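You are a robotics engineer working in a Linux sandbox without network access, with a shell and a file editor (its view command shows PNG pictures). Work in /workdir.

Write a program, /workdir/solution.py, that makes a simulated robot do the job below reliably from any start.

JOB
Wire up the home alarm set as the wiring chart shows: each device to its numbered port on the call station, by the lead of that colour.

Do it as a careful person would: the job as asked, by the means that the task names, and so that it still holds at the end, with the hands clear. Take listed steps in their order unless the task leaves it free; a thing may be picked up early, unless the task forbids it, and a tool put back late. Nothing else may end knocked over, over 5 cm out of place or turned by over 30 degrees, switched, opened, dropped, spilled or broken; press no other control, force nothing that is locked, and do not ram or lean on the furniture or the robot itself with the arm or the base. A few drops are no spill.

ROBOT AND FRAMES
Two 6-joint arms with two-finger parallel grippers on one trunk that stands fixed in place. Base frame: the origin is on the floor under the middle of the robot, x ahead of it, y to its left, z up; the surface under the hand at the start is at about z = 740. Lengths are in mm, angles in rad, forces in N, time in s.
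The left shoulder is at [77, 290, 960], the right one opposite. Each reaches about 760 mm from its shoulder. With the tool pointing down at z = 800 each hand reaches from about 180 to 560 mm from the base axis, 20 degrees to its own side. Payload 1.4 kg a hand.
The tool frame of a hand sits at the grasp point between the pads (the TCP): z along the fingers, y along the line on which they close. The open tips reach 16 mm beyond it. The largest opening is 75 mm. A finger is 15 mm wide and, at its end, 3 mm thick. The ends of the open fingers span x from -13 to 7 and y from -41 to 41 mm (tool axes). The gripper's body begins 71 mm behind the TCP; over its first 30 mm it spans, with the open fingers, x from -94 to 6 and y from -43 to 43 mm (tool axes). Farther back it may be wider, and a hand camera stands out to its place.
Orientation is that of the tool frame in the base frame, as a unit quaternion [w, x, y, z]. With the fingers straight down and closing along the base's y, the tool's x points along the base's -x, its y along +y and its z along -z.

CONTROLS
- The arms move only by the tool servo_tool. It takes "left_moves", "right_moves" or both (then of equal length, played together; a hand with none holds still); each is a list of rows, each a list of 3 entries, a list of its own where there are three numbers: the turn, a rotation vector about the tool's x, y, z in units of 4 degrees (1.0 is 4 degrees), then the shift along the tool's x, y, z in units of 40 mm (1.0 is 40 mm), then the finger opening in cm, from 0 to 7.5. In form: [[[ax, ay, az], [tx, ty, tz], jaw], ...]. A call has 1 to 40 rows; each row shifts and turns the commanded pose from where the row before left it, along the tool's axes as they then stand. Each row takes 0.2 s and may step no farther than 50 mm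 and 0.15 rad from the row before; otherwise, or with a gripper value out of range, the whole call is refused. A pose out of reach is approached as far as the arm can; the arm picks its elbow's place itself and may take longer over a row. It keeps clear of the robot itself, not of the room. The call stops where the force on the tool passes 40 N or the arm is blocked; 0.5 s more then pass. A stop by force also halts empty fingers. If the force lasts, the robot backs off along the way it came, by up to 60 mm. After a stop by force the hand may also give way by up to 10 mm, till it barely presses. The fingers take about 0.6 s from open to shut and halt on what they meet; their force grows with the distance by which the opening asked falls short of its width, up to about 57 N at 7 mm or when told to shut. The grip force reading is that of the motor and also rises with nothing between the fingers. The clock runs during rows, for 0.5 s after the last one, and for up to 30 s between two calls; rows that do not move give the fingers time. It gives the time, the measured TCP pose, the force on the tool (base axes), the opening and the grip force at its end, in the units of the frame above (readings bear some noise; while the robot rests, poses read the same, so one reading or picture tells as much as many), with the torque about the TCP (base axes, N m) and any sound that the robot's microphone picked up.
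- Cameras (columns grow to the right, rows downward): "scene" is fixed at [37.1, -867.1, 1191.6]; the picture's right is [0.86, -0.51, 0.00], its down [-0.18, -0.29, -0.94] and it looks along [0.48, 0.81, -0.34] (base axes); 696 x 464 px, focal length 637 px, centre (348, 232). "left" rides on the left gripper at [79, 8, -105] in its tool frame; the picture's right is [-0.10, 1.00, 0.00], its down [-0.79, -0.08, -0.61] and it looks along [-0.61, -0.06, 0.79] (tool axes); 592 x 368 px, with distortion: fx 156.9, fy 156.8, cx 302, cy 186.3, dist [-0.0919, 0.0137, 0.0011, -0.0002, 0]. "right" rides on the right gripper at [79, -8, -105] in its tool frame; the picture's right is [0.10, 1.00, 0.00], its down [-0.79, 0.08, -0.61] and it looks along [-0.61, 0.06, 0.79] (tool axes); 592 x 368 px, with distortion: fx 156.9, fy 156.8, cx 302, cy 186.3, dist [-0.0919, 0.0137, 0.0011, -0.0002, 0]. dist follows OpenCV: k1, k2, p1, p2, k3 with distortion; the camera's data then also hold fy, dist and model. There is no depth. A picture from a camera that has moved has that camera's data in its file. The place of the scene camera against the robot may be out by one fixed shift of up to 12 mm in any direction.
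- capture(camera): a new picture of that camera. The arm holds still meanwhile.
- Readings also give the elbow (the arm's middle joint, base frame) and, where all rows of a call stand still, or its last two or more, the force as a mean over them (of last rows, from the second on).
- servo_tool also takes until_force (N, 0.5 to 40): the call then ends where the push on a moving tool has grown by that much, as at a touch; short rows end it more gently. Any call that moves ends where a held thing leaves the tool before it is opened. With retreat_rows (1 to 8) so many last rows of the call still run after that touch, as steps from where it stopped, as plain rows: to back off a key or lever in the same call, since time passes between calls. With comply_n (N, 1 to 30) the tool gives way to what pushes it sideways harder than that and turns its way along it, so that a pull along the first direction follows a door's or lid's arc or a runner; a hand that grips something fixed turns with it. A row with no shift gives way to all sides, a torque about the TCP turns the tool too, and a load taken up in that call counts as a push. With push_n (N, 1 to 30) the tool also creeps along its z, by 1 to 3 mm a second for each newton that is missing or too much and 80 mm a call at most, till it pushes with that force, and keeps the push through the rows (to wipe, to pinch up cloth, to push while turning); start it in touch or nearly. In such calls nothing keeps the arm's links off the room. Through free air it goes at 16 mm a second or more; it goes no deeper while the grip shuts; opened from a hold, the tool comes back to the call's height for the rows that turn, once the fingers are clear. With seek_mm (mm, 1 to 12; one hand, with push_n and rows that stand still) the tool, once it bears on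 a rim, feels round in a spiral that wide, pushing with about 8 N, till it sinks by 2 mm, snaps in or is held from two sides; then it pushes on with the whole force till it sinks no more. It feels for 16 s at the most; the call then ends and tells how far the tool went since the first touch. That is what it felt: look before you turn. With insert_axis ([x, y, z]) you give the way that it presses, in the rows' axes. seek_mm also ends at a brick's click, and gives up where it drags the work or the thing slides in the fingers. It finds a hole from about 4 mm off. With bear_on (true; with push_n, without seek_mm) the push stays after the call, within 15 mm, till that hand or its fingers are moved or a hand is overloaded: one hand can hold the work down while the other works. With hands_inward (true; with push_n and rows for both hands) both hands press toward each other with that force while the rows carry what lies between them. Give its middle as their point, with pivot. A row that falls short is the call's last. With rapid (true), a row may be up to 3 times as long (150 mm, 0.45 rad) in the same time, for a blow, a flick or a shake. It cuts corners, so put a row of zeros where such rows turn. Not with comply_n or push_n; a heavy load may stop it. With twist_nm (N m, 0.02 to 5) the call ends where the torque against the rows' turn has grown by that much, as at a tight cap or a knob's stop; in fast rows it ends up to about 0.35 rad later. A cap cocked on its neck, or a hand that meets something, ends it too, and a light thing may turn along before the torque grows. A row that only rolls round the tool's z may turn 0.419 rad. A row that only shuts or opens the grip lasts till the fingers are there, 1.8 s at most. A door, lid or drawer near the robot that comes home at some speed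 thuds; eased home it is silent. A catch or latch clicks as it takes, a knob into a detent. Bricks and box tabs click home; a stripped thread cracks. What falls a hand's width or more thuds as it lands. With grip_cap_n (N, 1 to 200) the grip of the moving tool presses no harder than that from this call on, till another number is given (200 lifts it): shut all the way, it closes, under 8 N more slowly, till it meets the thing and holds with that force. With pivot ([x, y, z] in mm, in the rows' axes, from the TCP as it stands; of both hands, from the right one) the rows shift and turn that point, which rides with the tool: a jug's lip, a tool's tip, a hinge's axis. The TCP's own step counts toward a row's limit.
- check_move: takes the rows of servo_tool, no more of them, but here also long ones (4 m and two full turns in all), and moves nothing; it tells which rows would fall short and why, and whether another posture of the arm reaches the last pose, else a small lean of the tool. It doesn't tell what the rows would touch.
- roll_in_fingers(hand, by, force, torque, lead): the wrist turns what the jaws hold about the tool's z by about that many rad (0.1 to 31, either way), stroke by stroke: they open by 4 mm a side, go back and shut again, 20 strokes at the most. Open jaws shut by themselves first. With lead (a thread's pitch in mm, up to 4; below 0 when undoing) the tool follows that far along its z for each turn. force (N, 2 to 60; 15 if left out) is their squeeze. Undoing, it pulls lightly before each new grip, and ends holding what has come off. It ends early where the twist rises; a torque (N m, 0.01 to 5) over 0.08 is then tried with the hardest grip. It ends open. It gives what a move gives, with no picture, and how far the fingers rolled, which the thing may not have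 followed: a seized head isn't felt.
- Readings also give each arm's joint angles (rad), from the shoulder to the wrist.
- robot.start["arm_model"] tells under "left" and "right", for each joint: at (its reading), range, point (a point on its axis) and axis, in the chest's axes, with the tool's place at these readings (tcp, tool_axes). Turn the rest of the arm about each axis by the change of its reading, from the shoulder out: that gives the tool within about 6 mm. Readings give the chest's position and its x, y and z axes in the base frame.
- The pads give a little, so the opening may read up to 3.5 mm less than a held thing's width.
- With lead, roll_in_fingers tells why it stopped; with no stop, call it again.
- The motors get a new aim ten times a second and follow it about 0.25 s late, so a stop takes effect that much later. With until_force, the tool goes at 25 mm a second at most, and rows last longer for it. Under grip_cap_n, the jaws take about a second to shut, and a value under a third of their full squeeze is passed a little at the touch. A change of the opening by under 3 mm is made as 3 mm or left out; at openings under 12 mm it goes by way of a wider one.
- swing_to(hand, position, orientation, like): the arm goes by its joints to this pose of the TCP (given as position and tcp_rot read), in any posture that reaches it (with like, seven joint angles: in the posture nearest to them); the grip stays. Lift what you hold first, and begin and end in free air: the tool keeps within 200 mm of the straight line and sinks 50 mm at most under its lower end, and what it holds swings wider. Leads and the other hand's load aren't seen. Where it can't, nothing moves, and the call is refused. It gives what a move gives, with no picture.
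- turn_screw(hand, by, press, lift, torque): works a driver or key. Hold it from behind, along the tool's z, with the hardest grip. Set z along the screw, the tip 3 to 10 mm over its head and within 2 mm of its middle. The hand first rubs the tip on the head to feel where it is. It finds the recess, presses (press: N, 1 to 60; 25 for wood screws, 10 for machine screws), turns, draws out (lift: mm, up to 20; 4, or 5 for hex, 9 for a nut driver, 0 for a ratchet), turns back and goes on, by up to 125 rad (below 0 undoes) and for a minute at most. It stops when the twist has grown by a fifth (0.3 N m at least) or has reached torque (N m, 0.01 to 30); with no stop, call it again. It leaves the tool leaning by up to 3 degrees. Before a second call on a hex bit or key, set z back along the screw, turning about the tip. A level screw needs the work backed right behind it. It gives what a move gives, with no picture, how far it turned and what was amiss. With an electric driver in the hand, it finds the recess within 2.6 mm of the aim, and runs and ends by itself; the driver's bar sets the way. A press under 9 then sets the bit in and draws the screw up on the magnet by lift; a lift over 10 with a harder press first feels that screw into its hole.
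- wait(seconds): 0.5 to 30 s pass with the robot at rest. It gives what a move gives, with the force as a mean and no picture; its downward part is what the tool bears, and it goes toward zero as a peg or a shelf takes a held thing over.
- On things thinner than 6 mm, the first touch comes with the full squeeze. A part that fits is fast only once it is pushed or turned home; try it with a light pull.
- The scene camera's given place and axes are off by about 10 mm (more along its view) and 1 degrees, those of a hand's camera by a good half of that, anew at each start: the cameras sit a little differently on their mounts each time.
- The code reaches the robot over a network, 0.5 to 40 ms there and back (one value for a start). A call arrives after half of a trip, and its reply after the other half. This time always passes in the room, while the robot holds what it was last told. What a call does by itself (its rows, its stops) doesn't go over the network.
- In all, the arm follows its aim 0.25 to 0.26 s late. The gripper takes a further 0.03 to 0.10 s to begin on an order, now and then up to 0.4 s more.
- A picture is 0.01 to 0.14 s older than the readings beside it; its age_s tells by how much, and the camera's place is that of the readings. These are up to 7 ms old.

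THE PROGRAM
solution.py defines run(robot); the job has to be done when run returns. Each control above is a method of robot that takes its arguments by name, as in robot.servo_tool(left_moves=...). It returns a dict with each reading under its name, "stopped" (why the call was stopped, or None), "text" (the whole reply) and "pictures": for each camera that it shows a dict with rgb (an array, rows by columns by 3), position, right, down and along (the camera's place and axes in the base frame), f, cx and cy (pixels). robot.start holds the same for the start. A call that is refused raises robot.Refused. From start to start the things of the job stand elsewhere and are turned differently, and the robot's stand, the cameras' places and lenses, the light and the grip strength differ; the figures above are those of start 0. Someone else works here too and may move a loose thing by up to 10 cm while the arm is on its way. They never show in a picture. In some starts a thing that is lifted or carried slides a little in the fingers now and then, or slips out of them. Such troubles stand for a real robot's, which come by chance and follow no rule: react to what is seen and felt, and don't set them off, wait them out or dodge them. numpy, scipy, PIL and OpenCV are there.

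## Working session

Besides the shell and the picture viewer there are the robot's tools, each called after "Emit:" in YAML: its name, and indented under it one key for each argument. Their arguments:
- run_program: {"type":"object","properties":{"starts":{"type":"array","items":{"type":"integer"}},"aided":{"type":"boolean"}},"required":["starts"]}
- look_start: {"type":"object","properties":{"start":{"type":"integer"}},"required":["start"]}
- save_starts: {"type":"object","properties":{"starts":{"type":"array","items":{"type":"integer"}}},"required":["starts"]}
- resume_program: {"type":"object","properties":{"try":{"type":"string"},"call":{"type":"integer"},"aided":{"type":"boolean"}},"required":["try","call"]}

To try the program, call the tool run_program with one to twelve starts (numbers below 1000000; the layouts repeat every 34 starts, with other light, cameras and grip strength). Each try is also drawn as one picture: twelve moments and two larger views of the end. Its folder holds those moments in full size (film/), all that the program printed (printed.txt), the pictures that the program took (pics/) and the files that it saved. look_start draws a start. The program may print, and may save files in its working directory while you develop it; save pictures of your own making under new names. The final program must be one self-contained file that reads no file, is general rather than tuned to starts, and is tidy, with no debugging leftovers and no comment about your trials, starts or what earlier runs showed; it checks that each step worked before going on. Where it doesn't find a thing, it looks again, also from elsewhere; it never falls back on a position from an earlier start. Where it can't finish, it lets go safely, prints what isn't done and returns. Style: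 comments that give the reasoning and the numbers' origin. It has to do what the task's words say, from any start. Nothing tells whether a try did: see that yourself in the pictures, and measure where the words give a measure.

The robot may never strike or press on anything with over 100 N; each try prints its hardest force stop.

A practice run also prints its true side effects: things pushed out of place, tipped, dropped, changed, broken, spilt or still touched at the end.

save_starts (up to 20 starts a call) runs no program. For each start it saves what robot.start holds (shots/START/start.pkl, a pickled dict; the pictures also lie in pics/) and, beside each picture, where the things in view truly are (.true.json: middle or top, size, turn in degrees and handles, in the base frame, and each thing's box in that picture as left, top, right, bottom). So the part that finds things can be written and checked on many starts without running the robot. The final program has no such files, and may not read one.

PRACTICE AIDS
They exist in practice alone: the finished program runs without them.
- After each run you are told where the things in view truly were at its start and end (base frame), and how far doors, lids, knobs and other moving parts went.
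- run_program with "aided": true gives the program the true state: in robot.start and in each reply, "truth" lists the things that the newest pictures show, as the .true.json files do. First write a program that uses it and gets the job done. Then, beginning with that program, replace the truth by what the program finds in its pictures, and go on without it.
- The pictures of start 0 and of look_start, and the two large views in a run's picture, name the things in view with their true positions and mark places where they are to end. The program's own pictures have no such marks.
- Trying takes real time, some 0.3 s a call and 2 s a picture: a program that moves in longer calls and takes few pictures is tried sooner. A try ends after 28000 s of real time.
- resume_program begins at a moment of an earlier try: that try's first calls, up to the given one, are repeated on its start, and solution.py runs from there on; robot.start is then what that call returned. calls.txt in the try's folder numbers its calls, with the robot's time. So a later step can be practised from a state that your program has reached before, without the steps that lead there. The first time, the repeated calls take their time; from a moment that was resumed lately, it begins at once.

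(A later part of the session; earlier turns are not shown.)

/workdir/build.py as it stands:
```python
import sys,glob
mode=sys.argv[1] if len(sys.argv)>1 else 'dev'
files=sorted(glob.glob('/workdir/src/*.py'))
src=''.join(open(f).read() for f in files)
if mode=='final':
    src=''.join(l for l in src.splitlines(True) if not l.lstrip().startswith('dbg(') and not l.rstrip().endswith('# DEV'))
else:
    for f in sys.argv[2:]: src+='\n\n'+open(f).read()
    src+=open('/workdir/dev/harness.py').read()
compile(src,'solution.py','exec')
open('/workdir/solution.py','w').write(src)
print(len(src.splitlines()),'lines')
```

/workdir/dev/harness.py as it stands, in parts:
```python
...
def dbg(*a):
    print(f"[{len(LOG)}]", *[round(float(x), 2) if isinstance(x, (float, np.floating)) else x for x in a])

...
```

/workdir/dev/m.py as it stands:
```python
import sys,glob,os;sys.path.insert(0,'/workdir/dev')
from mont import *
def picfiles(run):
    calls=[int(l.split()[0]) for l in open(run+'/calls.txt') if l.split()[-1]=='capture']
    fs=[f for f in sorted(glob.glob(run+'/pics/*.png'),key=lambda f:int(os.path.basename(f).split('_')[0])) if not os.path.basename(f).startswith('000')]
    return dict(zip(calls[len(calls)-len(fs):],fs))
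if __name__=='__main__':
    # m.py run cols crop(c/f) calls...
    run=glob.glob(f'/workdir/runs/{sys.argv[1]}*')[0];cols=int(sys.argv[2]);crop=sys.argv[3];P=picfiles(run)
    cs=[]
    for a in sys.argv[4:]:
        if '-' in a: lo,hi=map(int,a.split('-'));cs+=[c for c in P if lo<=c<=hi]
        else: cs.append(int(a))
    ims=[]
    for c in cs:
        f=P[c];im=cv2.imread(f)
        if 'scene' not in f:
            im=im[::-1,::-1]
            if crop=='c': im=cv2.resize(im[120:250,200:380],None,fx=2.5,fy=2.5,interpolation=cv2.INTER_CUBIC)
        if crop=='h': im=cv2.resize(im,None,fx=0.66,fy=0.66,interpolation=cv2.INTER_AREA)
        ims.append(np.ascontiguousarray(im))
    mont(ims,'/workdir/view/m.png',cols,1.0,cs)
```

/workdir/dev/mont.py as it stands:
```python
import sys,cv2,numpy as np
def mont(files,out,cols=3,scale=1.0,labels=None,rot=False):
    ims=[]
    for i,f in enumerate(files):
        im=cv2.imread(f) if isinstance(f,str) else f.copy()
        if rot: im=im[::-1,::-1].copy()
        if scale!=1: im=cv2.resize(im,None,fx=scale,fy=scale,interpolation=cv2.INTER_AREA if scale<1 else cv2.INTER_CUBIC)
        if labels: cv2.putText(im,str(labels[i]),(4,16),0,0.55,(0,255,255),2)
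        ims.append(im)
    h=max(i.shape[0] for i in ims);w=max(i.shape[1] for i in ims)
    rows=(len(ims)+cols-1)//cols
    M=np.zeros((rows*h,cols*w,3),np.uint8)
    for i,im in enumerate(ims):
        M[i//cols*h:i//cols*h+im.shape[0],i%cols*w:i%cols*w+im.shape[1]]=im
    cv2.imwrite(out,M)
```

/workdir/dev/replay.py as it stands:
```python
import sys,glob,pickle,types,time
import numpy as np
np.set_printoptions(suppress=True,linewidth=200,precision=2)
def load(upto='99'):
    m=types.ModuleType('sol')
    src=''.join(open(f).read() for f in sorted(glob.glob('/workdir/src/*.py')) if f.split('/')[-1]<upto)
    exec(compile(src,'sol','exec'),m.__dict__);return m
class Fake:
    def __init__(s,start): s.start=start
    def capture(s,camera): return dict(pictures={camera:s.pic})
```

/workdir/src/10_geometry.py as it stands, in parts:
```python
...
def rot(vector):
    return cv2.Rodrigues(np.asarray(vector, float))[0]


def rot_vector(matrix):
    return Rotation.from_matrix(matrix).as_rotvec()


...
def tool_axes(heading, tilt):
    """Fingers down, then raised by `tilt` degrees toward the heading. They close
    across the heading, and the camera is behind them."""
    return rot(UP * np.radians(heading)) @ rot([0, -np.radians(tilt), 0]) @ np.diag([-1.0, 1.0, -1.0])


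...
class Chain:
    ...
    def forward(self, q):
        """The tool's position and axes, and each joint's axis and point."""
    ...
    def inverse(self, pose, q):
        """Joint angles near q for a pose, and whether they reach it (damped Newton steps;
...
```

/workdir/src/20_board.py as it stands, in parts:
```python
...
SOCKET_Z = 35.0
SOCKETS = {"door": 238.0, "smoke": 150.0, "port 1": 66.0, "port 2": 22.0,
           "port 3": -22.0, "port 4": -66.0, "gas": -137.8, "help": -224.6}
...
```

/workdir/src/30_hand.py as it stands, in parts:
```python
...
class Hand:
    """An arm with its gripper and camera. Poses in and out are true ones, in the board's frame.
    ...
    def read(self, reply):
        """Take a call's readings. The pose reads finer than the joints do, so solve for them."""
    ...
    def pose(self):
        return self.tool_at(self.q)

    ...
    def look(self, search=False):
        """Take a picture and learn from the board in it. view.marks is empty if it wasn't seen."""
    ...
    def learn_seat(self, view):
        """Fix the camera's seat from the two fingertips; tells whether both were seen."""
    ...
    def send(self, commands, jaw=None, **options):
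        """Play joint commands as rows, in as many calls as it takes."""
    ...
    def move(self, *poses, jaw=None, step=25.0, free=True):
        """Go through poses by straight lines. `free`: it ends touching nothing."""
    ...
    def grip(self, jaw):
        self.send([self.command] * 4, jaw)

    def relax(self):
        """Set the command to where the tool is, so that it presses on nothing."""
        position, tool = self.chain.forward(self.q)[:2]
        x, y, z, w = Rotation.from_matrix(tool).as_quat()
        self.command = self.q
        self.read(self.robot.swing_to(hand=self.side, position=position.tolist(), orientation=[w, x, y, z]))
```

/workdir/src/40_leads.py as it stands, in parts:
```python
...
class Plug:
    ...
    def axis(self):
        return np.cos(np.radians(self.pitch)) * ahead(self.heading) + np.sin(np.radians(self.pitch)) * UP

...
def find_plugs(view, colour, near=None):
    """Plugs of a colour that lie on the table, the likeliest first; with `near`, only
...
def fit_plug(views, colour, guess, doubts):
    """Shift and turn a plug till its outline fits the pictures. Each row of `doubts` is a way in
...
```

View /workdir/view/m.png

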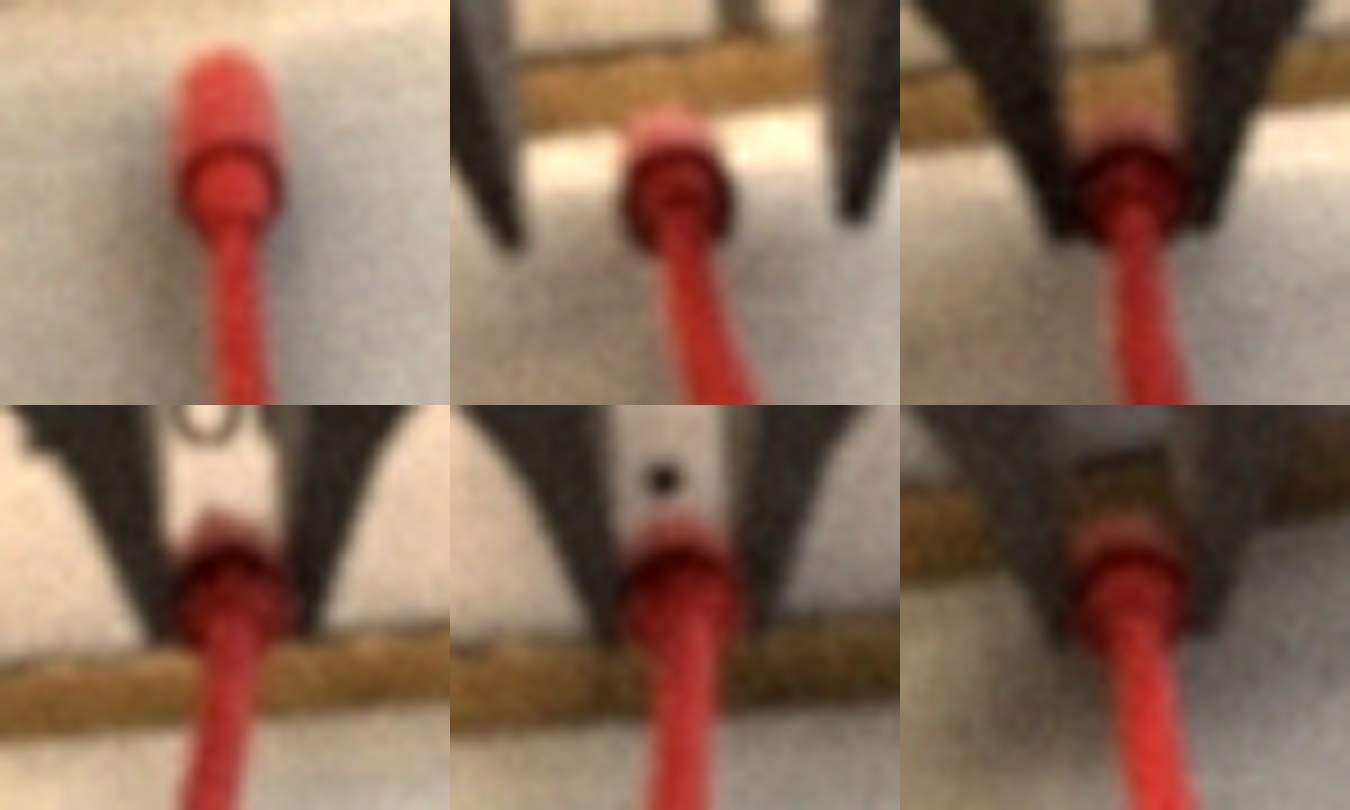

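```bash
cd /workdir; cat > exp/common.py <<'E'
def P(x,y,z,h,t): return np.array([x,y,z],float),tool_axes(h,t)
def calibrate(hand):
    s=hand.sign
    hand.move(P(-140,s*70,125,0,40),jaw=40)
    v=hand.look(True);dbg('search',len(v.marks),hand.state[:3])
    for p in (P(-130,s*190,110,-s*25,35),P(-100,s*50,90,s*15,45),P(-110,s*150,150,0,10),P(-170,s*100,90,-s*10,5)):
        hand.move(p);a=hand.pose;v=hand.look()
    a=hand.pose;dbg('seat',hand.learn_seat(v),hand.pose[0]-a[0],hand.state[13:16])
def perr(hand,p): return hand.pose[0]-p[0],np.degrees(rot_vector(hand.pose[1]@p[1].T))
def short(hand): return ' '.join(l for l in hand.reply['text'].split('\n') if not l.startswith(('left','right','chest','time')))
E
cat > exp/e2.py <<'E'
def one(hand,colour,plug,v,socket,T):
    def grasp(plug,z):
        p=plug.at(-13);p[2]=z;return p,tool_axes(plug.heading,T)
    hand.move(grasp(plug,55),jaw=30);w=hand.look()
    plug=fit_plug([v,w],colour,plug,np.diag([4,4,0,10,0]));dbg(plug.middle,plug.heading,len(w.marks),*perr(hand,grasp(plug,55)))
    hand.move(grasp(plug,28),step=10)
    hand.move(grasp(plug,16.5),step=4,free=False);dbg(*perr(hand,grasp(plug,16.5)),hand.force)
    hand.grip(0);w=hand.look();dbg('width',hand.width,*perr(hand,grasp(plug,16.5)))
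    p,Rt=hand.pose;mid=(plug.middle-p)@Rt;ax=plug.axis@Rt;mid[1]=ax[1]=0;ax/=np.linalg.norm(ax)
    dbg('rel',mid@tool_axes(0,T).T,np.degrees(ax@tool_axes(0,T).T))
    hand.move(grasp(plug,50),step=10)
    Rt=tool_axes(0,np.degrees(np.arctan2(ax[2],-ax[0])))
    def at(gap,y): return np.array([-28-gap,y,SOCKET_Z])-Rt@mid,Rt
    def tip(): return hand.pose[0]+hand.pose[1]@(mid+28*ax)-[0,y,SOCKET_Z]
    y=SOCKETS[socket]
    hand.move(at(30,y));w=hand.look();dbg('tip',tip(),*perr(hand,at(30,y)),len(w.marks))
    for gap in (14,5):
        hand.move(at(gap,y),step=5);w=hand.look();dbg('tip',tip(),*perr(hand,at(gap,y)),len(w.marks))
    hand.move(at(-2,y),step=3,free=False);dbg('tip',tip(),hand.force)
    t=hand.reply['time']
    hand.send([hand.command]*10,push_n=22,seek_mm=5,insert_axis=(np.array([1,0,0.])@hand.pose[1]).tolist())
    dbg(short(hand),hand.reply['time']-t);dbg('tip',tip(),hand.force)
    w=hand.look();dbg('tip',tip(),len(w.marks))
    hand.relax();dbg('relaxed tip',tip(),hand.force)
    hand.grip(28);w=hand.look();dbg('open',tip())
    p,Rt=hand.pose
    hand.move((p+[-15,0,40],Rt),step=10);hand.look()
    hand.move(P(-10,y,130,0,0),jaw=75);hand.look()
def run(robot):
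    L,R=Hand(robot,'left'),Hand(robot,'right')
    R.move(P(-210,-380,230,0,10))
    calibrate(L);hand=L
    for socket in ('smoke','port 1'):
        hand.move(P(-110,260,110,-10,5),jaw=75);v=hand.look()
        plugs=find_plugs(v,'red');dbg([(p.middle,round(p.heading),round(p.score,2)) for p in plugs])
        plug=min(plugs[:2],key=lambda p:p.middle[1]) if socket=='smoke' else plugs[0]
        one(hand,'red',plug,v,socket,42)
    robot.capture(camera='scene')
E
python build.py dev exp/common.py exp/e2.py
```

```text
679 lines
```

Emit:
run_program:
  starts: [0,6]
  aided: true

```text
start 0: the program ran to its end; ended at 80 s after 62 calls; force stops 1, the hardest at 40 N; side effects: none; picture: runs/009_start0/film.png
truly, at the start (base frame, mm): green lead middle [483.0, 311.0, 743.0]; green plug middle [567.0, 359.0, 746.0], turned -57.0 degrees; red lead middle [293.0, 310.0, 742.0]; red plug middle [402.0, 301.0, 746.0], turned -109.0 degrees; red plug middle [385.0, 251.0, 746.0], turned -109.0 degrees; yellow lead middle [296.0, -213.0, 742.0]; yellow plug middle [405.0, -217.0, 746.0], turned -105.0 degrees; yellow plug middle [391.0, -267.0, 746.0], turned -105.0 degrees; blue lead middle [517.0, -450.0, 743.0]; blue plug middle [618.0, -407.0, 746.0], turned -81.0 degrees; blue plug middle [626.0, -458.0, 746.0], turned -81.0 degrees
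truly, at the end (base frame, mm): green lead middle [484.0, 310.0, 743.0]; red lead middle [422.0, 57.0, 771.0]; red plug middle [456.0, 67.0, 773.0], turned -91.0 degrees; red plug middle [456.0, 150.0, 773.0], turned -89.0 degrees; yellow lead middle [296.0, -213.0, 742.0]; yellow plug middle [405.0, -217.0, 746.0], turned -105.0 degrees; yellow plug middle [391.0, -267.0, 746.0], turned -105.0 degrees; blue lead middle [517.0, -450.0, 743.0]; blue plug middle [618.0, -407.0, 746.0], turned -81.0 degrees; blue plug middle [626.0, -458.0, 746.0], turned -81.0 degrees; medicine cup middle [370.0, -540.0, 760.0], turned -90.0 degrees; wiring chart middle [732.0, -122.0, 873.0], turned -83.0 degrees; mist baffle middle [475.0, -530.0, 754.0], turned -90.0 degrees; air filter middle [395.0, -640.0, 754.0], turned -90.0 degrees
2.8] [-0.4 -0.9 -0. ]
[19] rel [ 11.9   0.  -13.5] [57.3  0.  -1. ]
[22] tip [-31.6  -2.1  -0.8] [-1.5 -1.8 -0.4] [-0.2  0.5 -0.5] 16
[24] tip [-17.   -2.4  -1.8] [-2.7 -2.  -1.2] [ 0.1  0.9 -0.6] 16
[26] tip [-5.7  1.4 -1.6] [-0.6  1.3 -1.4] [0.3 0.4 0.1] 16
[27] tip [-0.9 -0.8 -2.6] [-4.7  1.2  1. ]
[28]   ! servo_tool stopped in row 10 (left hand): it sank and bears again, or is held from two sides; the commanded pose is now the measured one | time: 41.2 left_position: [444.8, 154.3, 783.9] left_tcp_rot: [0.221, 0.014, 0.975, 0.036] left_force: [-2.2, 0.0, 2.1] left_mean force: [-11.92, 2.35, 2.83] left_ft_torque: [0.06, -0.08, -0.01] left_grip_width: 10.2 left_finger_force: 57.1 left_joint angles: [0.422, 0.576, 0.0, 1.923, 0.253, 1.808,
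[28] the left tool went since the first touch: [8.4, 0.6, 1.7] stops so far: 1, the hardest at 40 N stopped in row 10 (left hand): it sank and bears again, or is held from two sides; the commanded pose is now the measured one 10.6
[28] tip [  4.9   1.  -11.1] [-2.2  0.   2.1]
[29] tip [  4.5   0.7 -10.9] 16
[30] relaxed tip [  3.7   0.6 -11.1] [-0.1 -0.4  0.1]
[32] open [  4.4   0.8 -10.9]
[38] [(array([-73.8, 295.3,   6. ]), 36, np.float32(0.98))]
[40] [-73.7 296.3   6. ] 36.17 4 [-1.9  1.2 -0.5] [ 0.2  0.3 -0.1]
[42] [-0.1  1.3  2.4] [ 0.4  0.2 -0.6] [-4.1 -2.1  8.3]
[44] width 10.5 [ 2.7 -1.4  2.2] [-0.1 -0.6 -0.7]
[44] rel [ 11.6   0.  -12.8] [57.3  0.  -0.4]
[47] tip [-37.7  10.6  -6.5] [-7.4  9.9 -5.5] [2.5 1.5 0.2] 14
[49] tip [-19.8  -0.5  -3.2] [-5.5 -0.1 -2.5] [ 0.8  1.  -0.9] 12
[51] tip [-3.6 -2.   1. ] [ 1.4 -1.8  1. ] [-0.1 -0.  -0.3] 12
[52] tip [ 1.4 -1.  -0.6] [-5.9  2.8  2. ]
[53]   ! servo_tool stopped in row 10 (left hand): it sank and bears again, or is held from two sides; the commanded pose is now the measured one | time: 73.7 left_position: [449.2, 71.7, 784.7] left_tcp_rot: [0.25, 0.025, 0.968, 0.017] left_force: [0.7, 0.0, 1.1] left_mean force: [-13.93, 3.25, 6.8] left_ft_torque: [0.0, -0.03, 0.04] left_grip_width: 10.5 left_finger_force: 57.4 left_joint angles: [0.593, 0.67, 0.0, 1.766, 0.284, 1.862, 0.48] 
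[53] the left tool went since the first touch: [7.6, 1.8, 1.5] stops so far: 1, the hardest at 40 N stopped in row 10 (left hand): it sank and bears again, or is held from two sides; the commanded pose is now the measured one 7.6
[53] tip [ 8.1 -0.  -7.3] [0.7 0.  1.1]
[54] tip [ 8.2 -0.1 -7.2] 13
[55] relaxed tip [ 7.5 -0.4 -7.4] [-0.8 -0.6 -0.1]
[57] open [ 8.1 -0.1 -7.2]
calls 62 cpu 4

start 6: the program ran to its end; ended at 81 s after 62 calls; force stops 0; side effects: none; picture: runs/009_start6/film.png
truly, at the start (base frame, mm): green lead middle [478.0, 435.0, 743.0]; green plug middle [585.0, 455.0, 746.0], turned -94.0 degrees; green plug middle [582.0, 403.0, 746.0], turned -94.0 degrees; red lead middle [299.0, 335.0, 742.0]; red plug middle [408.0, 346.0, 746.0], turned -98.0 degrees; red plug middle [401.0, 295.0, 746.0], turned -98.0 degrees; yellow lead middle [254.0, -273.0, 738.0]; yellow plug middle [360.0, -249.0, 746.0], turned -91.0 degrees; yellow plug middle [359.0, -301.0, 746.0], turned -91.0 degrees; blue lead middle [516.0, -317.0, 743.0]; blue plug middle [624.0, -340.0, 746.0], turned -120.0 degrees; blue plug middle [598.0, -385.0, 746.0], turned -120.0 degrees
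truly, at the end (base frame, mm): green lead middle [478.0, 435.0, 743.0]; green plug middle [585.0, 455.0, 746.0], turned -94.0 degrees; green plug middle [582.0, 403.0, 746.0], turned -94.0 degrees; red lead middle [361.0, 110.0, 757.0]; red plug middle [457.0, 67.0, 774.0], turned -92.0 degrees; red plug middle [456.0, 150.0, 773.0], turned -88.0 degrees; yellow lead middle [254.0, -273.0, 738.0]; yellow plug middle [360.0, -249.0, 746.0], turned -91.0 degrees; yellow plug middle [359.0, -301.0, 746.0], turned -91.0 degrees; blue lead middle [516.0, -317.0, 743.0]; blue plug middle [624.0, -340.0, 746.0], turned -120.0 degrees; blue plug middle [598.0, -385.0, 746.0], turned -120.0 degrees; medicine cup middle [370.0, -540.0, 760.0], turned -90.0 degrees; wiring chart middle [726.0, -27.0, 873.0], turned -87.0 degrees; mist baffle middle [475.0, -530.0, 754.0], turned -90.0 degrees; air filter middle [395.0, -640.0, 754.0], turned -90.0 degrees
 ]
[17] [-1.7  0.2  1.4] [0.  0.1 0.2] [-2.5 -0.1  7.6]
[19] width 10.4 [0.2 0.2 2. ] [-0.1 -0.4  0.1]
[19] rel [ 12.7   0.  -12.6] [57.3  0.  -0.4]
[22] tip [-30.2   3.3   1.2] [-0.2  3.2  1.1] [ 0.3 -0.1  0. ] 16
[24] tip [-16.4  -3.2  -0.5] [-2.3 -2.8 -0.3] [ 0.2  0.3 -0.6] 16
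[26] tip [-6.7 -0.3 -1.2] [-1.7 -0.  -1.1] [ 0.1  0.1 -0.5] 16
[27] tip [ 1.  -0.1 -0.9] [-5.2  1.6  2.3]
[28]   ! servo_tool stopped in row 10 (left hand): it sank and bears again, or is held from two sides; the commanded pose is now the measured one | time: 38.5 left_position: [445.0, 154.3, 782.6] left_tcp_rot: [0.247, 0.008, 0.969, -0.011] left_force: [0.6, -1.2, 1.2] left_mean force: [-13.9, 1.24, 7.76] left_ft_torque: [0.06, -0.08, 0.03] left_grip_width: 10.4 left_finger_force: 57.0 left_joint angles: [0.391, 0.531, 0.0, 2.03, 0.105, 1.73, 0.
[28] the left tool went since the first touch: [8.2, 1.3, 0.4] stopped in row 10 (left hand): it sank and bears again, or is held from two sides; the commanded pose is now the measured one 6.9
[28] tip [ 8.1  0.2 -8.4] [ 0.6 -1.2  1.2]
[29] tip [ 7.3  0.1 -8.6] 16
[30] relaxed tip [ 6.8 -0.4 -8.7] [-1.2 -1.4  0.4]
[32] open [ 7.3  0.1 -8.6]
[38] [(array([-68.4, 338.8,   6. ]), 46, np.float32(0.98))]
[40] [-68.3 339.6   6. ] 46.16 3 [-1.3 -0.9 -0. ] [0.  0.  0.5]
[42] [-2.7 -1.1  2. ] [ 0.2  0.4 -0.2] [-3.7  0.2 10.1]
[44] width 10.3 [ 1.  -1.5  2.4] [-0.1 -0.8 -0.2]
[44] rel [ 13.3   0.  -12.9] [57.3  0.  -0.5]
[47] tip [-29.4  86.1   3.2] [ 1.2 76.8  1.9] [15.7 -0.1  8.1] 14
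[49] tip [-19.8 -14.1  -1.1] [ -5.7 -12.6  -0.8] [-1.3  0.5 -1.7] 13
[51] tip [-6.2 -1.4 -0.2] [-1.1 -1.3  0. ] [ 0.2  0.3 -0.2] 14
[52] tip [ 1.4 -0.7 -1.1] [-6.8  3.9  1.9]
[53]   ! servo_tool stopped in row 10 (left hand): it sank and bears again, or is held from two sides; the commanded pose is now the measured one | time: 74.4 left_position: [445.0, 70.3, 782.2] left_tcp_rot: [0.265, 0.011, 0.964, 0.009] left_force: [0.8, 0.1, 2.1] left_mean force: [-11.74, 4.07, 4.82] left_ft_torque: [0.03, -0.03, 0.0] left_grip_width: 10.6 left_finger_force: 56.8 left_joint angles: [0.604, 0.649, 0.0, 1.827, 0.216, 1.876, 0.5
[53] the left tool went since the first touch: [7.2, 1.1, 0.1] stopped in row 10 (left hand): it sank and bears again, or is held from two sides; the commanded pose is now the measured one 7.7
[53] tip [ 7.5 -0.1 -7.1] [0.8 0.1 2.1]
[54] tip [ 7.2  0.2 -7.5] 14
[55] relaxed tip [ 6.5 -0.  -7.6] [-1.3  0.   0.3]
[57] open [ 7.2  0.3 -7.5]
calls 62 cpu 4
```

```bash
cd /workdir; head -c 2500 runs/009_start0/printed.txt; python dev/m.py 009_start6 3 f 26 29 32 34 36 38 44 47 49 54 59 61
```

```text
[3] search 18 [482.5  10.8 740.8]
[11] seat True [0.4 0.2 3.2] [ 1.2 -4.1  5.9]
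[13] [(array([-75. , 301.7,   6. ]), -19, np.float32(0.94)), (array([-91.5, 252.5,   6. ]), -18, np.float32(0.88))]
[15] [-91.2 252.3   6. ] -18.81 8 [-6.7  0.4 -3.9] [0.4 1.3 0.4]
[17] [-3.7 -0.7  2.5] [-0.1  0.1 -0. ] [-6.3  2.  14.1]
[18]   ! servo_tool stopped in row 1 (left hand): the force on the tool passed its limit at 40 N (the readings are from after the stop); the commanded pose is now the measured one | time: 22.7 left_position: [369.4, 254.9, 751.1] left_tcp_rot: [0.345, 0.131, 0.927, -0.061] left_force: [0.3, 1.1, -2.3] left_mean force: [-6.16, 2.05, 15.12] left_ft_torque: [-0.05, -0.06, 0.02] left_grip_width: 17.7 left_finger_force: 0.0 left_joint angles: [0.084, 0.391, 0.0, 2.709, -0.66, 1.419,
[19] width 17.7 [ 0.4 -1.7  2.8] [-0.4 -0.9 -0. ]
[19] rel [ 11.9   0.  -13.5] [57.3  0.  -1. ]
[22] tip [-31.6  -2.1  -0.8] [-1.5 -1.8 -0.4] [-0.2  0.5 -0.5] 16
[24] tip [-17.   -2.4  -1.8] [-2.7 -2.  -1.2] [ 0.1  0.9 -0.6] 16
[26] tip [-5.7  1.4 -1.6] [-0.6  1.3 -1.4] [0.3 0.4 0.1] 16
[27] tip [-0.9 -0.8 -2.6] [-4.7  1.2  1. ]
[28]   ! servo_tool stopped in row 10 (left hand): it sank and bears again, or is held from two sides; the commanded pose is now the measured one | time: 41.2 left_position: [444.8, 154.3, 783.9] left_tcp_rot: [0.221, 0.014, 0.975, 0.036] left_force: [-2.2, 0.0, 2.1] left_mean force: [-11.92, 2.35, 2.83] left_ft_torque: [0.06, -0.08, -0.01] left_grip_width: 10.2 left_finger_force: 57.1 left_joint angles: [0.422, 0.576, 0.0, 1.923, 0.253, 1.808,
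[28] the left tool went since the first touch: [8.4, 0.6, 1.7] stops so far: 1, the hardest at 40 N stopped in row 10 (left hand): it sank and bears again, or is held from two sides; the commanded pose is now the measured one 10.6
[28] tip [  4.9   1.  -11.1] [-2.2  0.   2.1]
[29] tip [  4.5   0.7 -10.9] 16
[30] relaxed tip [  3.7   0.6 -11.1] [-0.1 -0.4  0.1]
[32] open [  4.4   0.8 -10.9]
[38] [(array([-73.8, 295.3,   6. ]), 36, np.float32(0.98))]
[40] [-73.7 296.3   6. ] 36.17 4 [-1.9  1.2 -0.5] [ 0.2  0.3 -0.1]
[42] [-0.1  1.3  2.4] [ 0.4  0.2 -0.6] [-4.1 -2.1  8.3]
[44] width 10.5 [ 2.7 -1.4  2.2] [-0.1 -0.6 -0.7]
[44] rel [ 11.6   0.  -12.8] [57.3  0.  -0.4]
[47] tip [-37.7  10.6  -6.5] [-7.4  9.9 -5.5] [2.5 1.5 0.2] 14
[49] tip [-19.8  -0.5  -3.2] [-5.5 -0.1 -2.5] [ 0.8  1.  -0.9] 12
[51] tip [-3.6 -2.   1. ] [ 1.4 -1.8  1. ] [-0.1 -0.  -0.3] 12
[52] tip [ 1.4 -1.  -0.6] [-5.9  2.8  2. ]
[53]   ! serv
```

View /workdir/view/m.png

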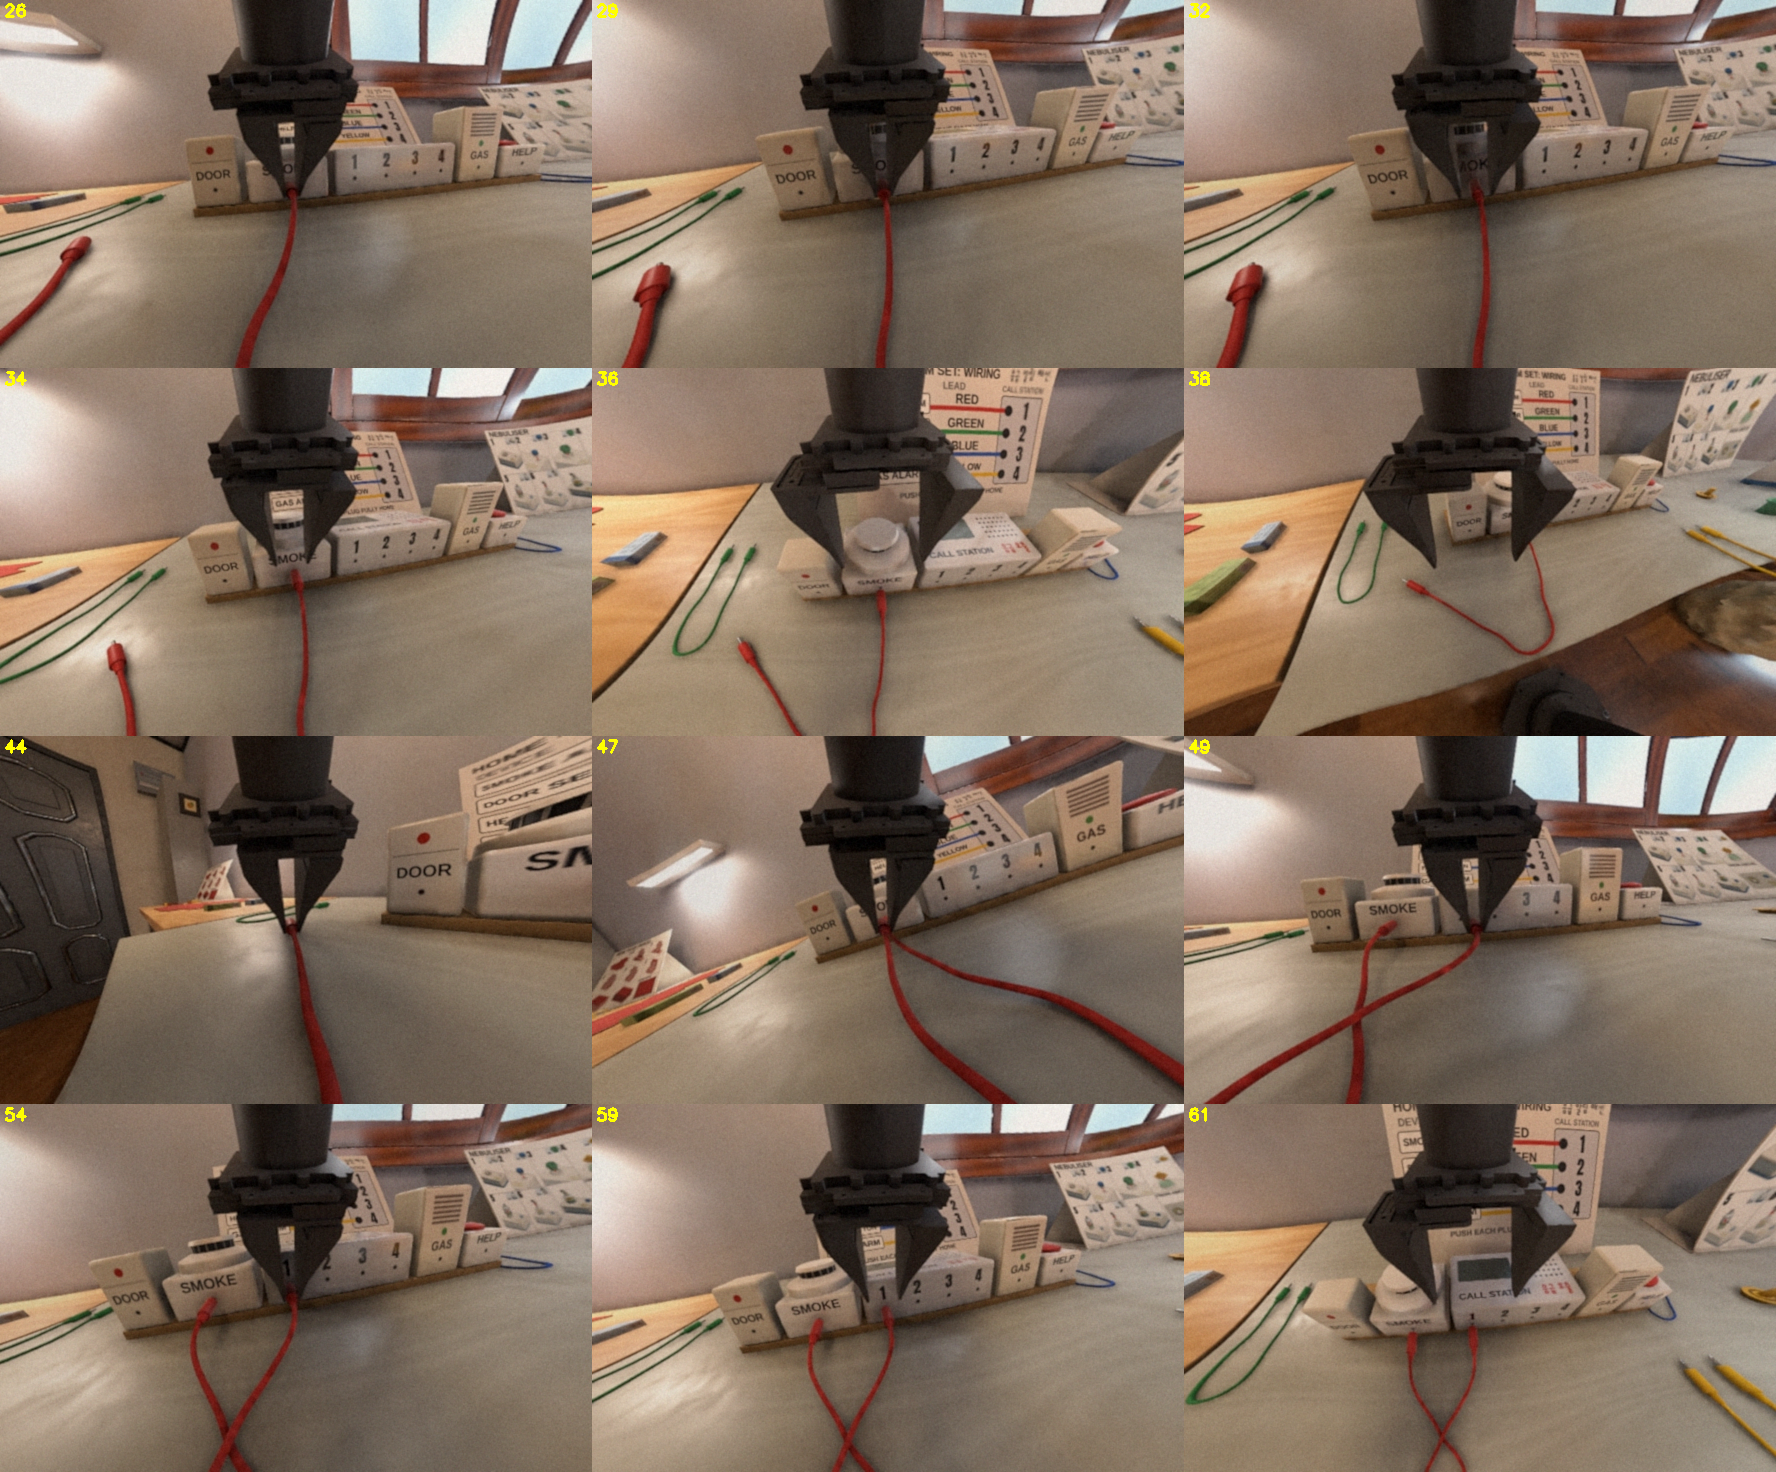

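```bash
cd /workdir; python - <<'E'
import sys;sys.path.insert(0,'dev')
from m import *
from replay import *
P=picfiles('runs/009_start6');ims=[]
for c,x,y in ((36,290,240),(61,228,240),(61,290,235),(54,207,205),(59,227,225),(34,297,210)):
    im=cv2.imread(P[c])[::-1,::-1]
    ims.append(cv2.resize(np.clip(im[y-30:y+25,x-28:x+28]*1.4,0,255).astype(np.uint8),None,fx=8,fy=8,interpolation=cv2.INTER_CUBIC))
mont(ims,'view/m.png',3)
D=pickle.load(open('runs/009_start6/log.pkl','rb'))
for i in (44,45,47,49):
    e=D['log'][i];print(i+1,e['name'],len(e['kw'].get('left_moves',[])),e['r']['time'],e['r']['left_joint angles'],e['r']['left_force'])
print(D['log'][45]['r']['text'])
print(D['log'][27]['r']['text'])
print(D['log'][60]['r']['truth'][:6])
D=pickle.load(open('runs/009_start0/log.pkl','rb'))
print(D['log'][17]['r']['text'])
E
```

```text
45 servo_tool 5 56.4 [0.065, 0.325, 0.0, 2.438, -0.124, 2.072, 0.789] [-0.7, -0.9, -3.7]
46 servo_tool 12 59.3 [0.644, 0.499, 0.0, 2.19, 0.005, 2.196, 0.576] [-4.1, 15.5, 8.4]
48 servo_tool 18 63.6 [0.693, 0.543, 0.0, 2.117, -0.127, 1.953, 0.609] [-2.8, 2.4, 2.1]
50 servo_tool 5 65.2 [0.658, 0.559, 0.0, 2.082, -0.103, 1.969, 0.583] [-4.2, 2.9, 1.7]
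time: 59.3
left_position: [403.0, 139.6, 781.1]
left_tcp_rot: [0.345, -0.036, 0.93, 0.125]
left_force: [-4.1, 15.5, 8.4]
left_ft_torque: [0.07, -0.21, 0.29]
left_grip_width: 10.4
left_finger_force: 56.6
left_joint angles: [0.644, 0.499, 0.0, 2.19, 0.005, 2.196, 0.576]
left_elbow: [177.0, 212.1, 1191.9]
right_position: [300.0, -380.8, 966.0]
right_tcp_rot: [0.08, 0.001, 0.997, 0.006]
right_force: [0.3, -0.3, 0.5]
right_ft_torque: [-0.02, -0.01, -0.01]
right_grip_width: 75.0
right_finger_force: 0.0
right_joint angles: [-0.312, -0.049, 0.0, 1.915, 1.127, 1.511, -0.305]
right_elbow: [67.1, -301.9, 1223.9]
left joints allow a turn about the tool's z of: [2.793, -1.396]
chest position: [-0.1, 0.3, 960.0]
chest axes: [[1.0, 0.0, 0.0001], [0.0, 1.0, -0.0002], [-0.0001, 0.0002, 1.0]]
time: 38.5
left_position: [445.0, 154.3, 782.6]
left_tcp_rot: [0.247, 0.008, 0.969, -0.011]
left_force: [0.6, -1.2, 1.2]
left_mean force: [-13.9, 1.24, 7.76]
left_ft_torque: [0.06, -0.08, 0.03]
left_grip_width: 10.4
left_finger_force: 57.0
left_joint angles: [0.391, 0.531, 0.0, 2.03, 0.105, 1.73, 0.335]
left_elbow: [202.0, 240.9, 1187.9]
right_position: [300.1, -380.7, 966.0]
right_tcp_rot: [0.08, 0.0, 0.997, 0.006]
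right_force: [0.0, -0.6, 0.1]
right_mean force: [-0.27, 0.47, 0.9]
right_ft_torque: [-0.04, 0.03, -0.02]
right_grip_width: 75.0
right_finger_force: 0.0
right_joint angles: [-0.312, -0.049, 0.0, 1.915, 1.127, 1.511, -0.305]
right_elbow: [67.1, -301.9, 1223.9]
left joints allow a turn about the tool's z of: [2.443, -1.745]
the left tool went since the first touch: [8.2, 1.3, 0.4]
chest position: [-0.0, 0.1, 960.0]
chest axes: [[1.0, 0.0, 0.0001], [0.0, 1.0, 0.0], [-0.0001, 0.0, 1.0]]
stopped in row 10 (left hand): it sank and bears again, or is held from two sides; the commanded pose is now the measured one
[{'name': 'green lead', 'centre': [478.0, 435.0, 743.0], 'corners': [[412.0, 453.0, 742.0], [415.0, 417.0, 742.0], [558.0, 404.0, 746.0], [561.0, 456.0, 746.0]], 'top_z': 746.0}, {'name': 'green plug', 'centre': [585.0, 455.0, 746.0], 'size': [12.0, 12.0, 52.0], 'yaw': -94.0, 'tilt': 90, 'foot_top_z': [740.0, 752.0]}, {'name': 'green plug', 'centre': [582.0, 403.0, 746.0], 'size': [12.0, 12.0, 52.0], 'yaw': -94.0, 'tilt': 90, 'foot_top_z': [740.0, 752.0]}, {'name': 'red lead', 'centre': [361.0, 110.0, 757.0], 'corners': [[432.0, 149.0, 772.0], [301.0, 126.0, 746.0], [302.0, 94.0, 742.0], [433.0, 67.0, 773.0]], 'top_z': 773.0}, {'name': 'red plug', 'centre': [457.0, 67.0, 774.0], 'size': [12.0, 12.0, 52.0], 'yaw': -92.0, 'tilt': 91, 'foot_top_z': [767.0, 780.0]}, {'name': 'red plug', 'centre': [456.0, 150.0, 773.0], 'size': [12.0, 12.0, 52.0], 'yaw': -88.0, 'tilt': 92, 'foot_top_z': [765.0, 781.0]}]
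time: 22.7
left_position: [369.4, 254.9, 751.1]
left_tcp_rot: [0.345, 0.131, 0.927, -0.061]
left_force: [0.3, 1.1, -2.3]
left_mean force: [-6.16, 2.05, 15.12]
left_ft_torque: [-0.05, -0.06, 0.02]
left_grip_width: 17.7
left_finger_force: 0.0
left_joint angles: [0.084, 0.391, 0.0, 2.709, -0.66, 1.419, -0.141]
left_elbow: [180.0, 290.1, 1203.9]
right_position: [299.9, -379.0, 965.9]
right_tcp_rot: [0.084, -0.002, 0.996, 0.004]
right_force: [0.3, 0.5, -0.9]
right_mean force: [0.24, 0.04, 2.05]
right_ft_torque: [0.0, -0.04, 0.02]
right_grip_width: 75.0
right_finger_force: 0.1
right_joint angles: [-0.304, -0.061, 0.0, 1.925, 1.117, 1.513, -0.302]
right_elbow: [64.0, -300.9, 1224.1]
left joints allow a turn about the tool's z of: [1.92, -2.269]
chest position: [0.1, -0.0, 959.8]
chest axes: [[1.0, 0.0, 0.0], [0.0, 1.0, 0.0], [0.0, 0.0, 1.0]]
stops so far: 1, the hardest at 40 N
stopped in row 1 (left hand): the force on the tool passed its limit at 40 N (the readings are from after the stop); the commanded pose is now the measured one
```

View /workdir/view/m.png

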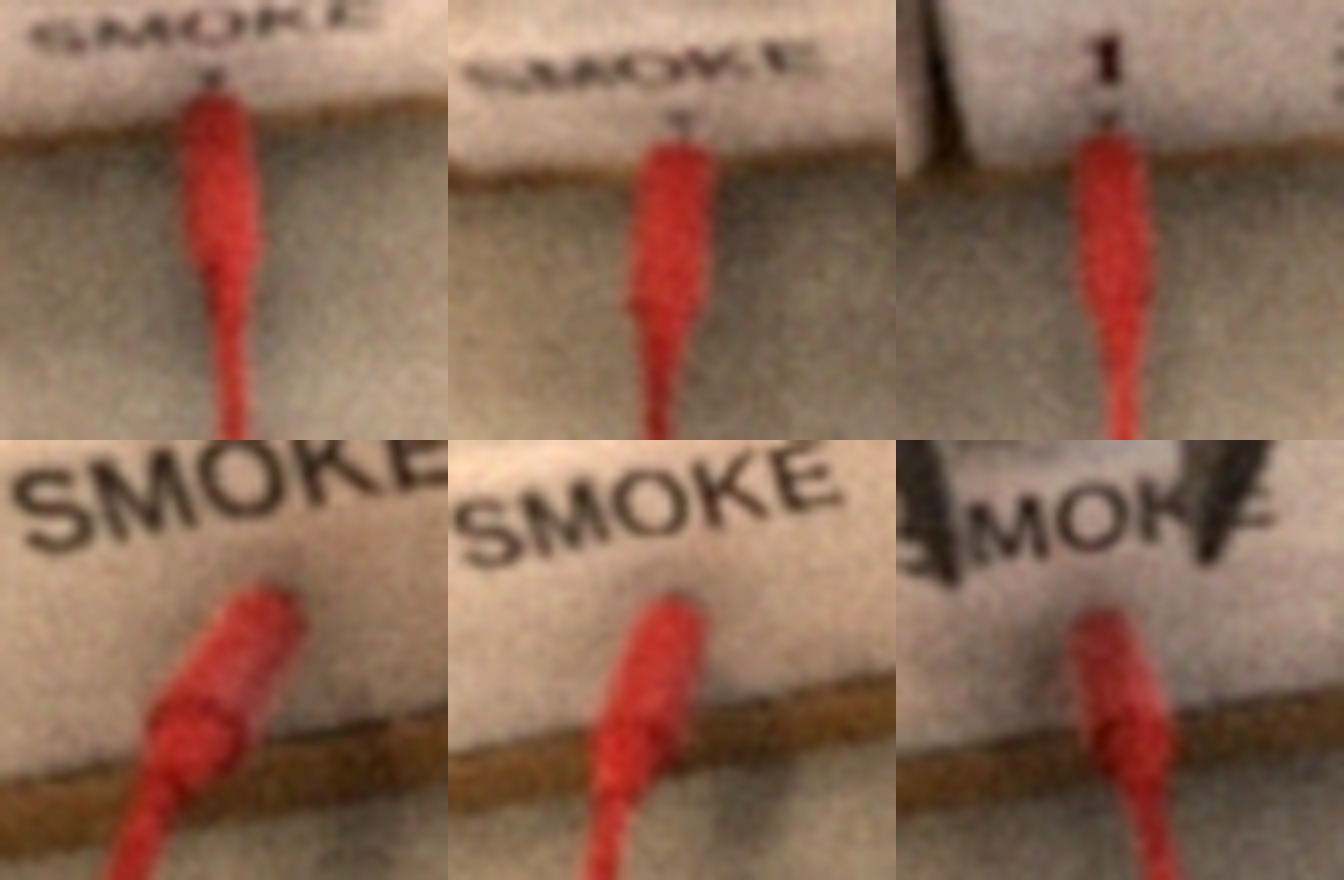

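```bash
cd /workdir; cat > dev/t_stiff.py <<'E'
import sys;sys.path.insert(0,'dev')
from replay import *
from scipy.spatial.transform import Rotation
S=load();X=[];Y=[]
for run in ('009_start0','009_start6','008_start0'):
    D=pickle.load(open(f'runs/{run}/log.pkl','rb'));H=S.Hand(Fake(D['start']),'left');C=H.chain
    cmd=C.forward(H.q)[:2]
    for i,e in enumerate(D['log']):
        kw,r=e['kw'],e.get('r')
        if 'left_moves' in kw:
            for a,t,j in kw['left_moves']:
                cmd=(cmd[0]+cmd[1]@np.array(t)*40,cmd[1]@S.rot(np.radians(4)*np.array(a)))
            H.read(r)
            if r['stopped'] or 'push_n' in kw: cmd=C.forward(H.q)[:2];continue
            qc=C.inverse(cmd,H.q)[0];p,R,A,P=C.forward(H.q)
            F=np.array(r['left_force']);T=np.array(r['left_ft_torque'])
            tau=np.cross(A,p-P)@F/1000+A@T
            X.append(qc-H.q);Y.append(-tau)
        elif e['name']=='swing_to': cmd=C.forward(H.q)[:2];H.read(r)
        if run.startswith('008') and i>28:break
X=np.array(X);Y=np.array(Y)
for j in range(6):
    k=X[:,j]@Y[:,j]/(X[:,j]@X[:,j]);print(j,round(k,1),'res',np.std(Y[:,j]-k*X[:,j]).round(3),'sd',Y[:,j].std().round(3),'lag sd',(1000*X[:,j]).std().round(1),'max',(1000*abs(X[:,j]).max()).round(0))
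print(np.linalg.lstsq(X,Y,rcond=None)[0].T)
print(np.c_[X*1000,Y][:30])
E
python dev/t_stiff.py
```

```text
0 54.7 res 0.37 sd 0.666 lag sd 9.8 max 59.0
1 14.6 res 0.834 sd 0.867 lag sd 17.6 max 40.0
2 75.2 res 0.529 sd 1.319 lag sd 16.2 max 36.0
3 -0.4 res 0.856 sd 0.856 lag sd 24.9 max 117.0
4 8.5 res 0.27 sd 0.37 lag sd 30.0 max 222.0
5 4.8 res 0.1 sd 0.123 lag sd 14.1 max 30.0
[[ 39.48   0.07  -9.53  -1.49  -7.31   8.82]
 [-16.26  25.44  39.08  -1.55  -6.69  23.25]
 [ -4.69 -12.65  69.64   4.63  -1.46  11.54]
 [-11.2  -12.81  37.63   0.32   0.11  12.09]
 [-18.66  -1.43   5.32   0.58   5.68  -3.05]
 [  3.51   1.28  -2.99  -0.14  -0.48   3.61]]
[[  9.02  14.51  13.93 -27.59  20.31 -10.38   0.11   0.69   0.71   0.21  -0.03  -0.02]
 [-11.27 -23.31  18.22  19.8  -26.89 -21.84  -0.23   0.34   1.42   0.96   0.1   -0.1 ]
 [  7.99  23.82 -28.89  31.67  26.15  29.67   0.98  -0.07  -1.58  -1.04  -0.42   0.24]
 [ -6.82  17.1  -21.32  17.55 -15.65 -11.55  -0.18  -0.89  -2.2   -1.35   0.04  -0.01]
 [  9.59  16.07   7.6  -13.54 -12.53  15.98   0.29   0.57   0.37  -0.12  -0.2    0.13]
 [-10.07  11.45 -20.08  19.2  -16.12 -18.79  -0.38  -0.74  -2.12  -1.32   0.14  -0.08]
 [-11.23  11.98  12.46 -30.82 -21.93 -11.7   -0.53   0.54   0.36   0.13   0.31  -0.14]
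 [-10.09  17.47  14.55 -32.15 -15.91  -7.52  -0.47   1.03   1.09   0.53   0.28  -0.16]
 [  0.28  38.39   1.8  -32.07  17.81  14.02   0.14   2.64  -0.31   0.2    0.3    0.01]
 [ -3.86 -15.17 -16.05   2.33  17.32  -9.67  -0.35  -1.37  -1.43  -0.66   0.16  -0.08]
 [  4.75  17.04 -14.59   5.12  28.48  14.19   0.13  -0.38  -1.59  -0.78  -0.08   0.13]
 [ -7.76  17.18 -11.42  -7.3   -8.48 -14.56  -0.04  -0.18  -1.47  -0.72  -0.08  -0.  ]
 [ -5.23  15.37 -14.61 -30.9    5.22 -11.8   -0.17  -0.2   -1.45  -0.8   -0.01   0.02]
 [ -9.24  15.25 -20.27  -1.54 -11.39 -15.27  -0.16  -0.35  -1.59  -0.78  -0.02  -0.03]
 [ -0.58   0.52  -0.35  -1.95   0.86   1.08  -0.12  -0.31  -0.04   0.07   0.08  -0.03]
 [ 11.1  -24.97   8.59  23.64  20.05  10.1    0.32   0.09   1.61   1.27  -0.04  -0.03]
 [ -8.08  25.21 -24.57  25.97 -15.41 -14.76  -0.48  -1.32  -2.7   -2.25   0.07   0.08]
 [ -8.61 -28.76  17.95 -17.4  -18.82 -16.84  -0.28   0.48   1.63   1.05   0.11  -0.1 ]
 [ 12.92  15.17  13.62 -19.55  24.79  23.43   0.19   0.69   0.5    0.12  -0.16   0.11]
 [ 10.16  11.36  10.43 -15.45  19.13   8.26   0.2    0.63   0.45   0.13  -0.22   0.13]
 [ -4.75  27.39  -3.59 -26.28 -16.42   0.88  -0.69   1.77  -0.02  -0.11  -0.07   0.01]
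 [ -6.11  21.79  -3.04  -8.38 -13.93  -2.87   0.07   0.98   0.14   0.03  -0.3    0.06]
 [ -6.6  -21.75 -19.92  21.33  21.55  14.28  -0.14  -1.05  -1.14  -0.48   0.26   0.07]
 [  2.96  20.96 -33.93  -9.72 -23.34 -13.39   0.69  -0.35  -1.6   -0.91  -0.43   0.12]
 [ -8.87  20.01 -22.43 -35.88 -20.34  -9.5    0.43  -0.46  -1.91  -1.13  -0.3    0.18]
 [ -7.78  17.46 -13.5  -39.65 -16.34 -10.34  -0.29  -0.4   -2.01  -1.21  -0.06   0.13]
 [ -7.78  17.82 -23.69   9.59 -11.69  -9.86  -0.22  -0.17  -1.87  -1.05  -0.1    0.04]
 [ -0.11   0.6   -1.53   0.36   3.     1.21  -0.12   0.14   0.35   0.23   0.02  -0.07]
 [  8.13 -27.41   8.4   26.54  16.61  12.58   0.19   0.58   2.01   1.42  -0.    -0.1 ]
 [ -6.38  -4.89  18.12   2.62 -16.83 -10.73   0.17   0.94   1.22   1.23  -0.04  -0.16]]
```

```bash
cd /workdir; cat > dev/t_stiff.py <<'E'
import sys;sys.path.insert(0,'dev')
from replay import *
from scipy.optimize import least_squares
S=load();X=[];Y=[];JJ=[]
for run in ('009_start0','009_start6','008_start0'):
    D=pickle.load(open(f'runs/{run}/log.pkl','rb'));H=S.Hand(Fake(D['start']),'left');C=H.chain
    cmd=C.forward(H.q)[:2]
    for i,e in enumerate(D['log']):
        kw,r=e['kw'],e.get('r')
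        if 'left_moves' in kw:
            for a,t,j in kw['left_moves']:
                cmd=(cmd[0]+cmd[1]@np.array(t)*40,cmd[1]@S.rot(np.radians(4)*np.array(a)))
            H.read(r)
            if r['stopped'] or 'push_n' in kw: cmd=C.forward(H.q)[:2];continue
            qc=C.inverse(cmd,H.q)[0];p,R,A,P=C.forward(H.q)
            X.append(qc-H.q);Y.append(np.r_[r['left_force'],r['left_ft_torque']]);JJ.append(np.c_[np.cross(A,p-P)/1000,A])
        elif e['name']=='swing_to': cmd=C.forward(H.q)[:2];H.read(r)
        if run.startswith('008') and i>28:break
X=np.array(X);Y=np.array(Y)
def pred(v):
    K=v[:6];o=[]
    for x,J in zip(X,JJ):
        o.append(np.linalg.solve(J.T@J+np.diag([v[6]**2]*3+[v[7]**2]*3),J.T@(-K*x)))
    return np.array(o)
f=least_squares(lambda v:((pred(v)-Y)*[1,1,1,10,10,10]).ravel(),[80,80,80,10,10,10,0.01,1],loss='soft_l1')
print(f.x,np.std(pred(f.x)-Y,0),Y.std(0))
E
python dev/t_stiff.py
```

```text
[ 71.97  66.59 141.53  41.03  27.23  51.3   -0.23   2.99] [2.1  0.98 2.21 0.06 0.06 0.04] [3.61 2.62 3.47 0.06 0.08 0.08]
```

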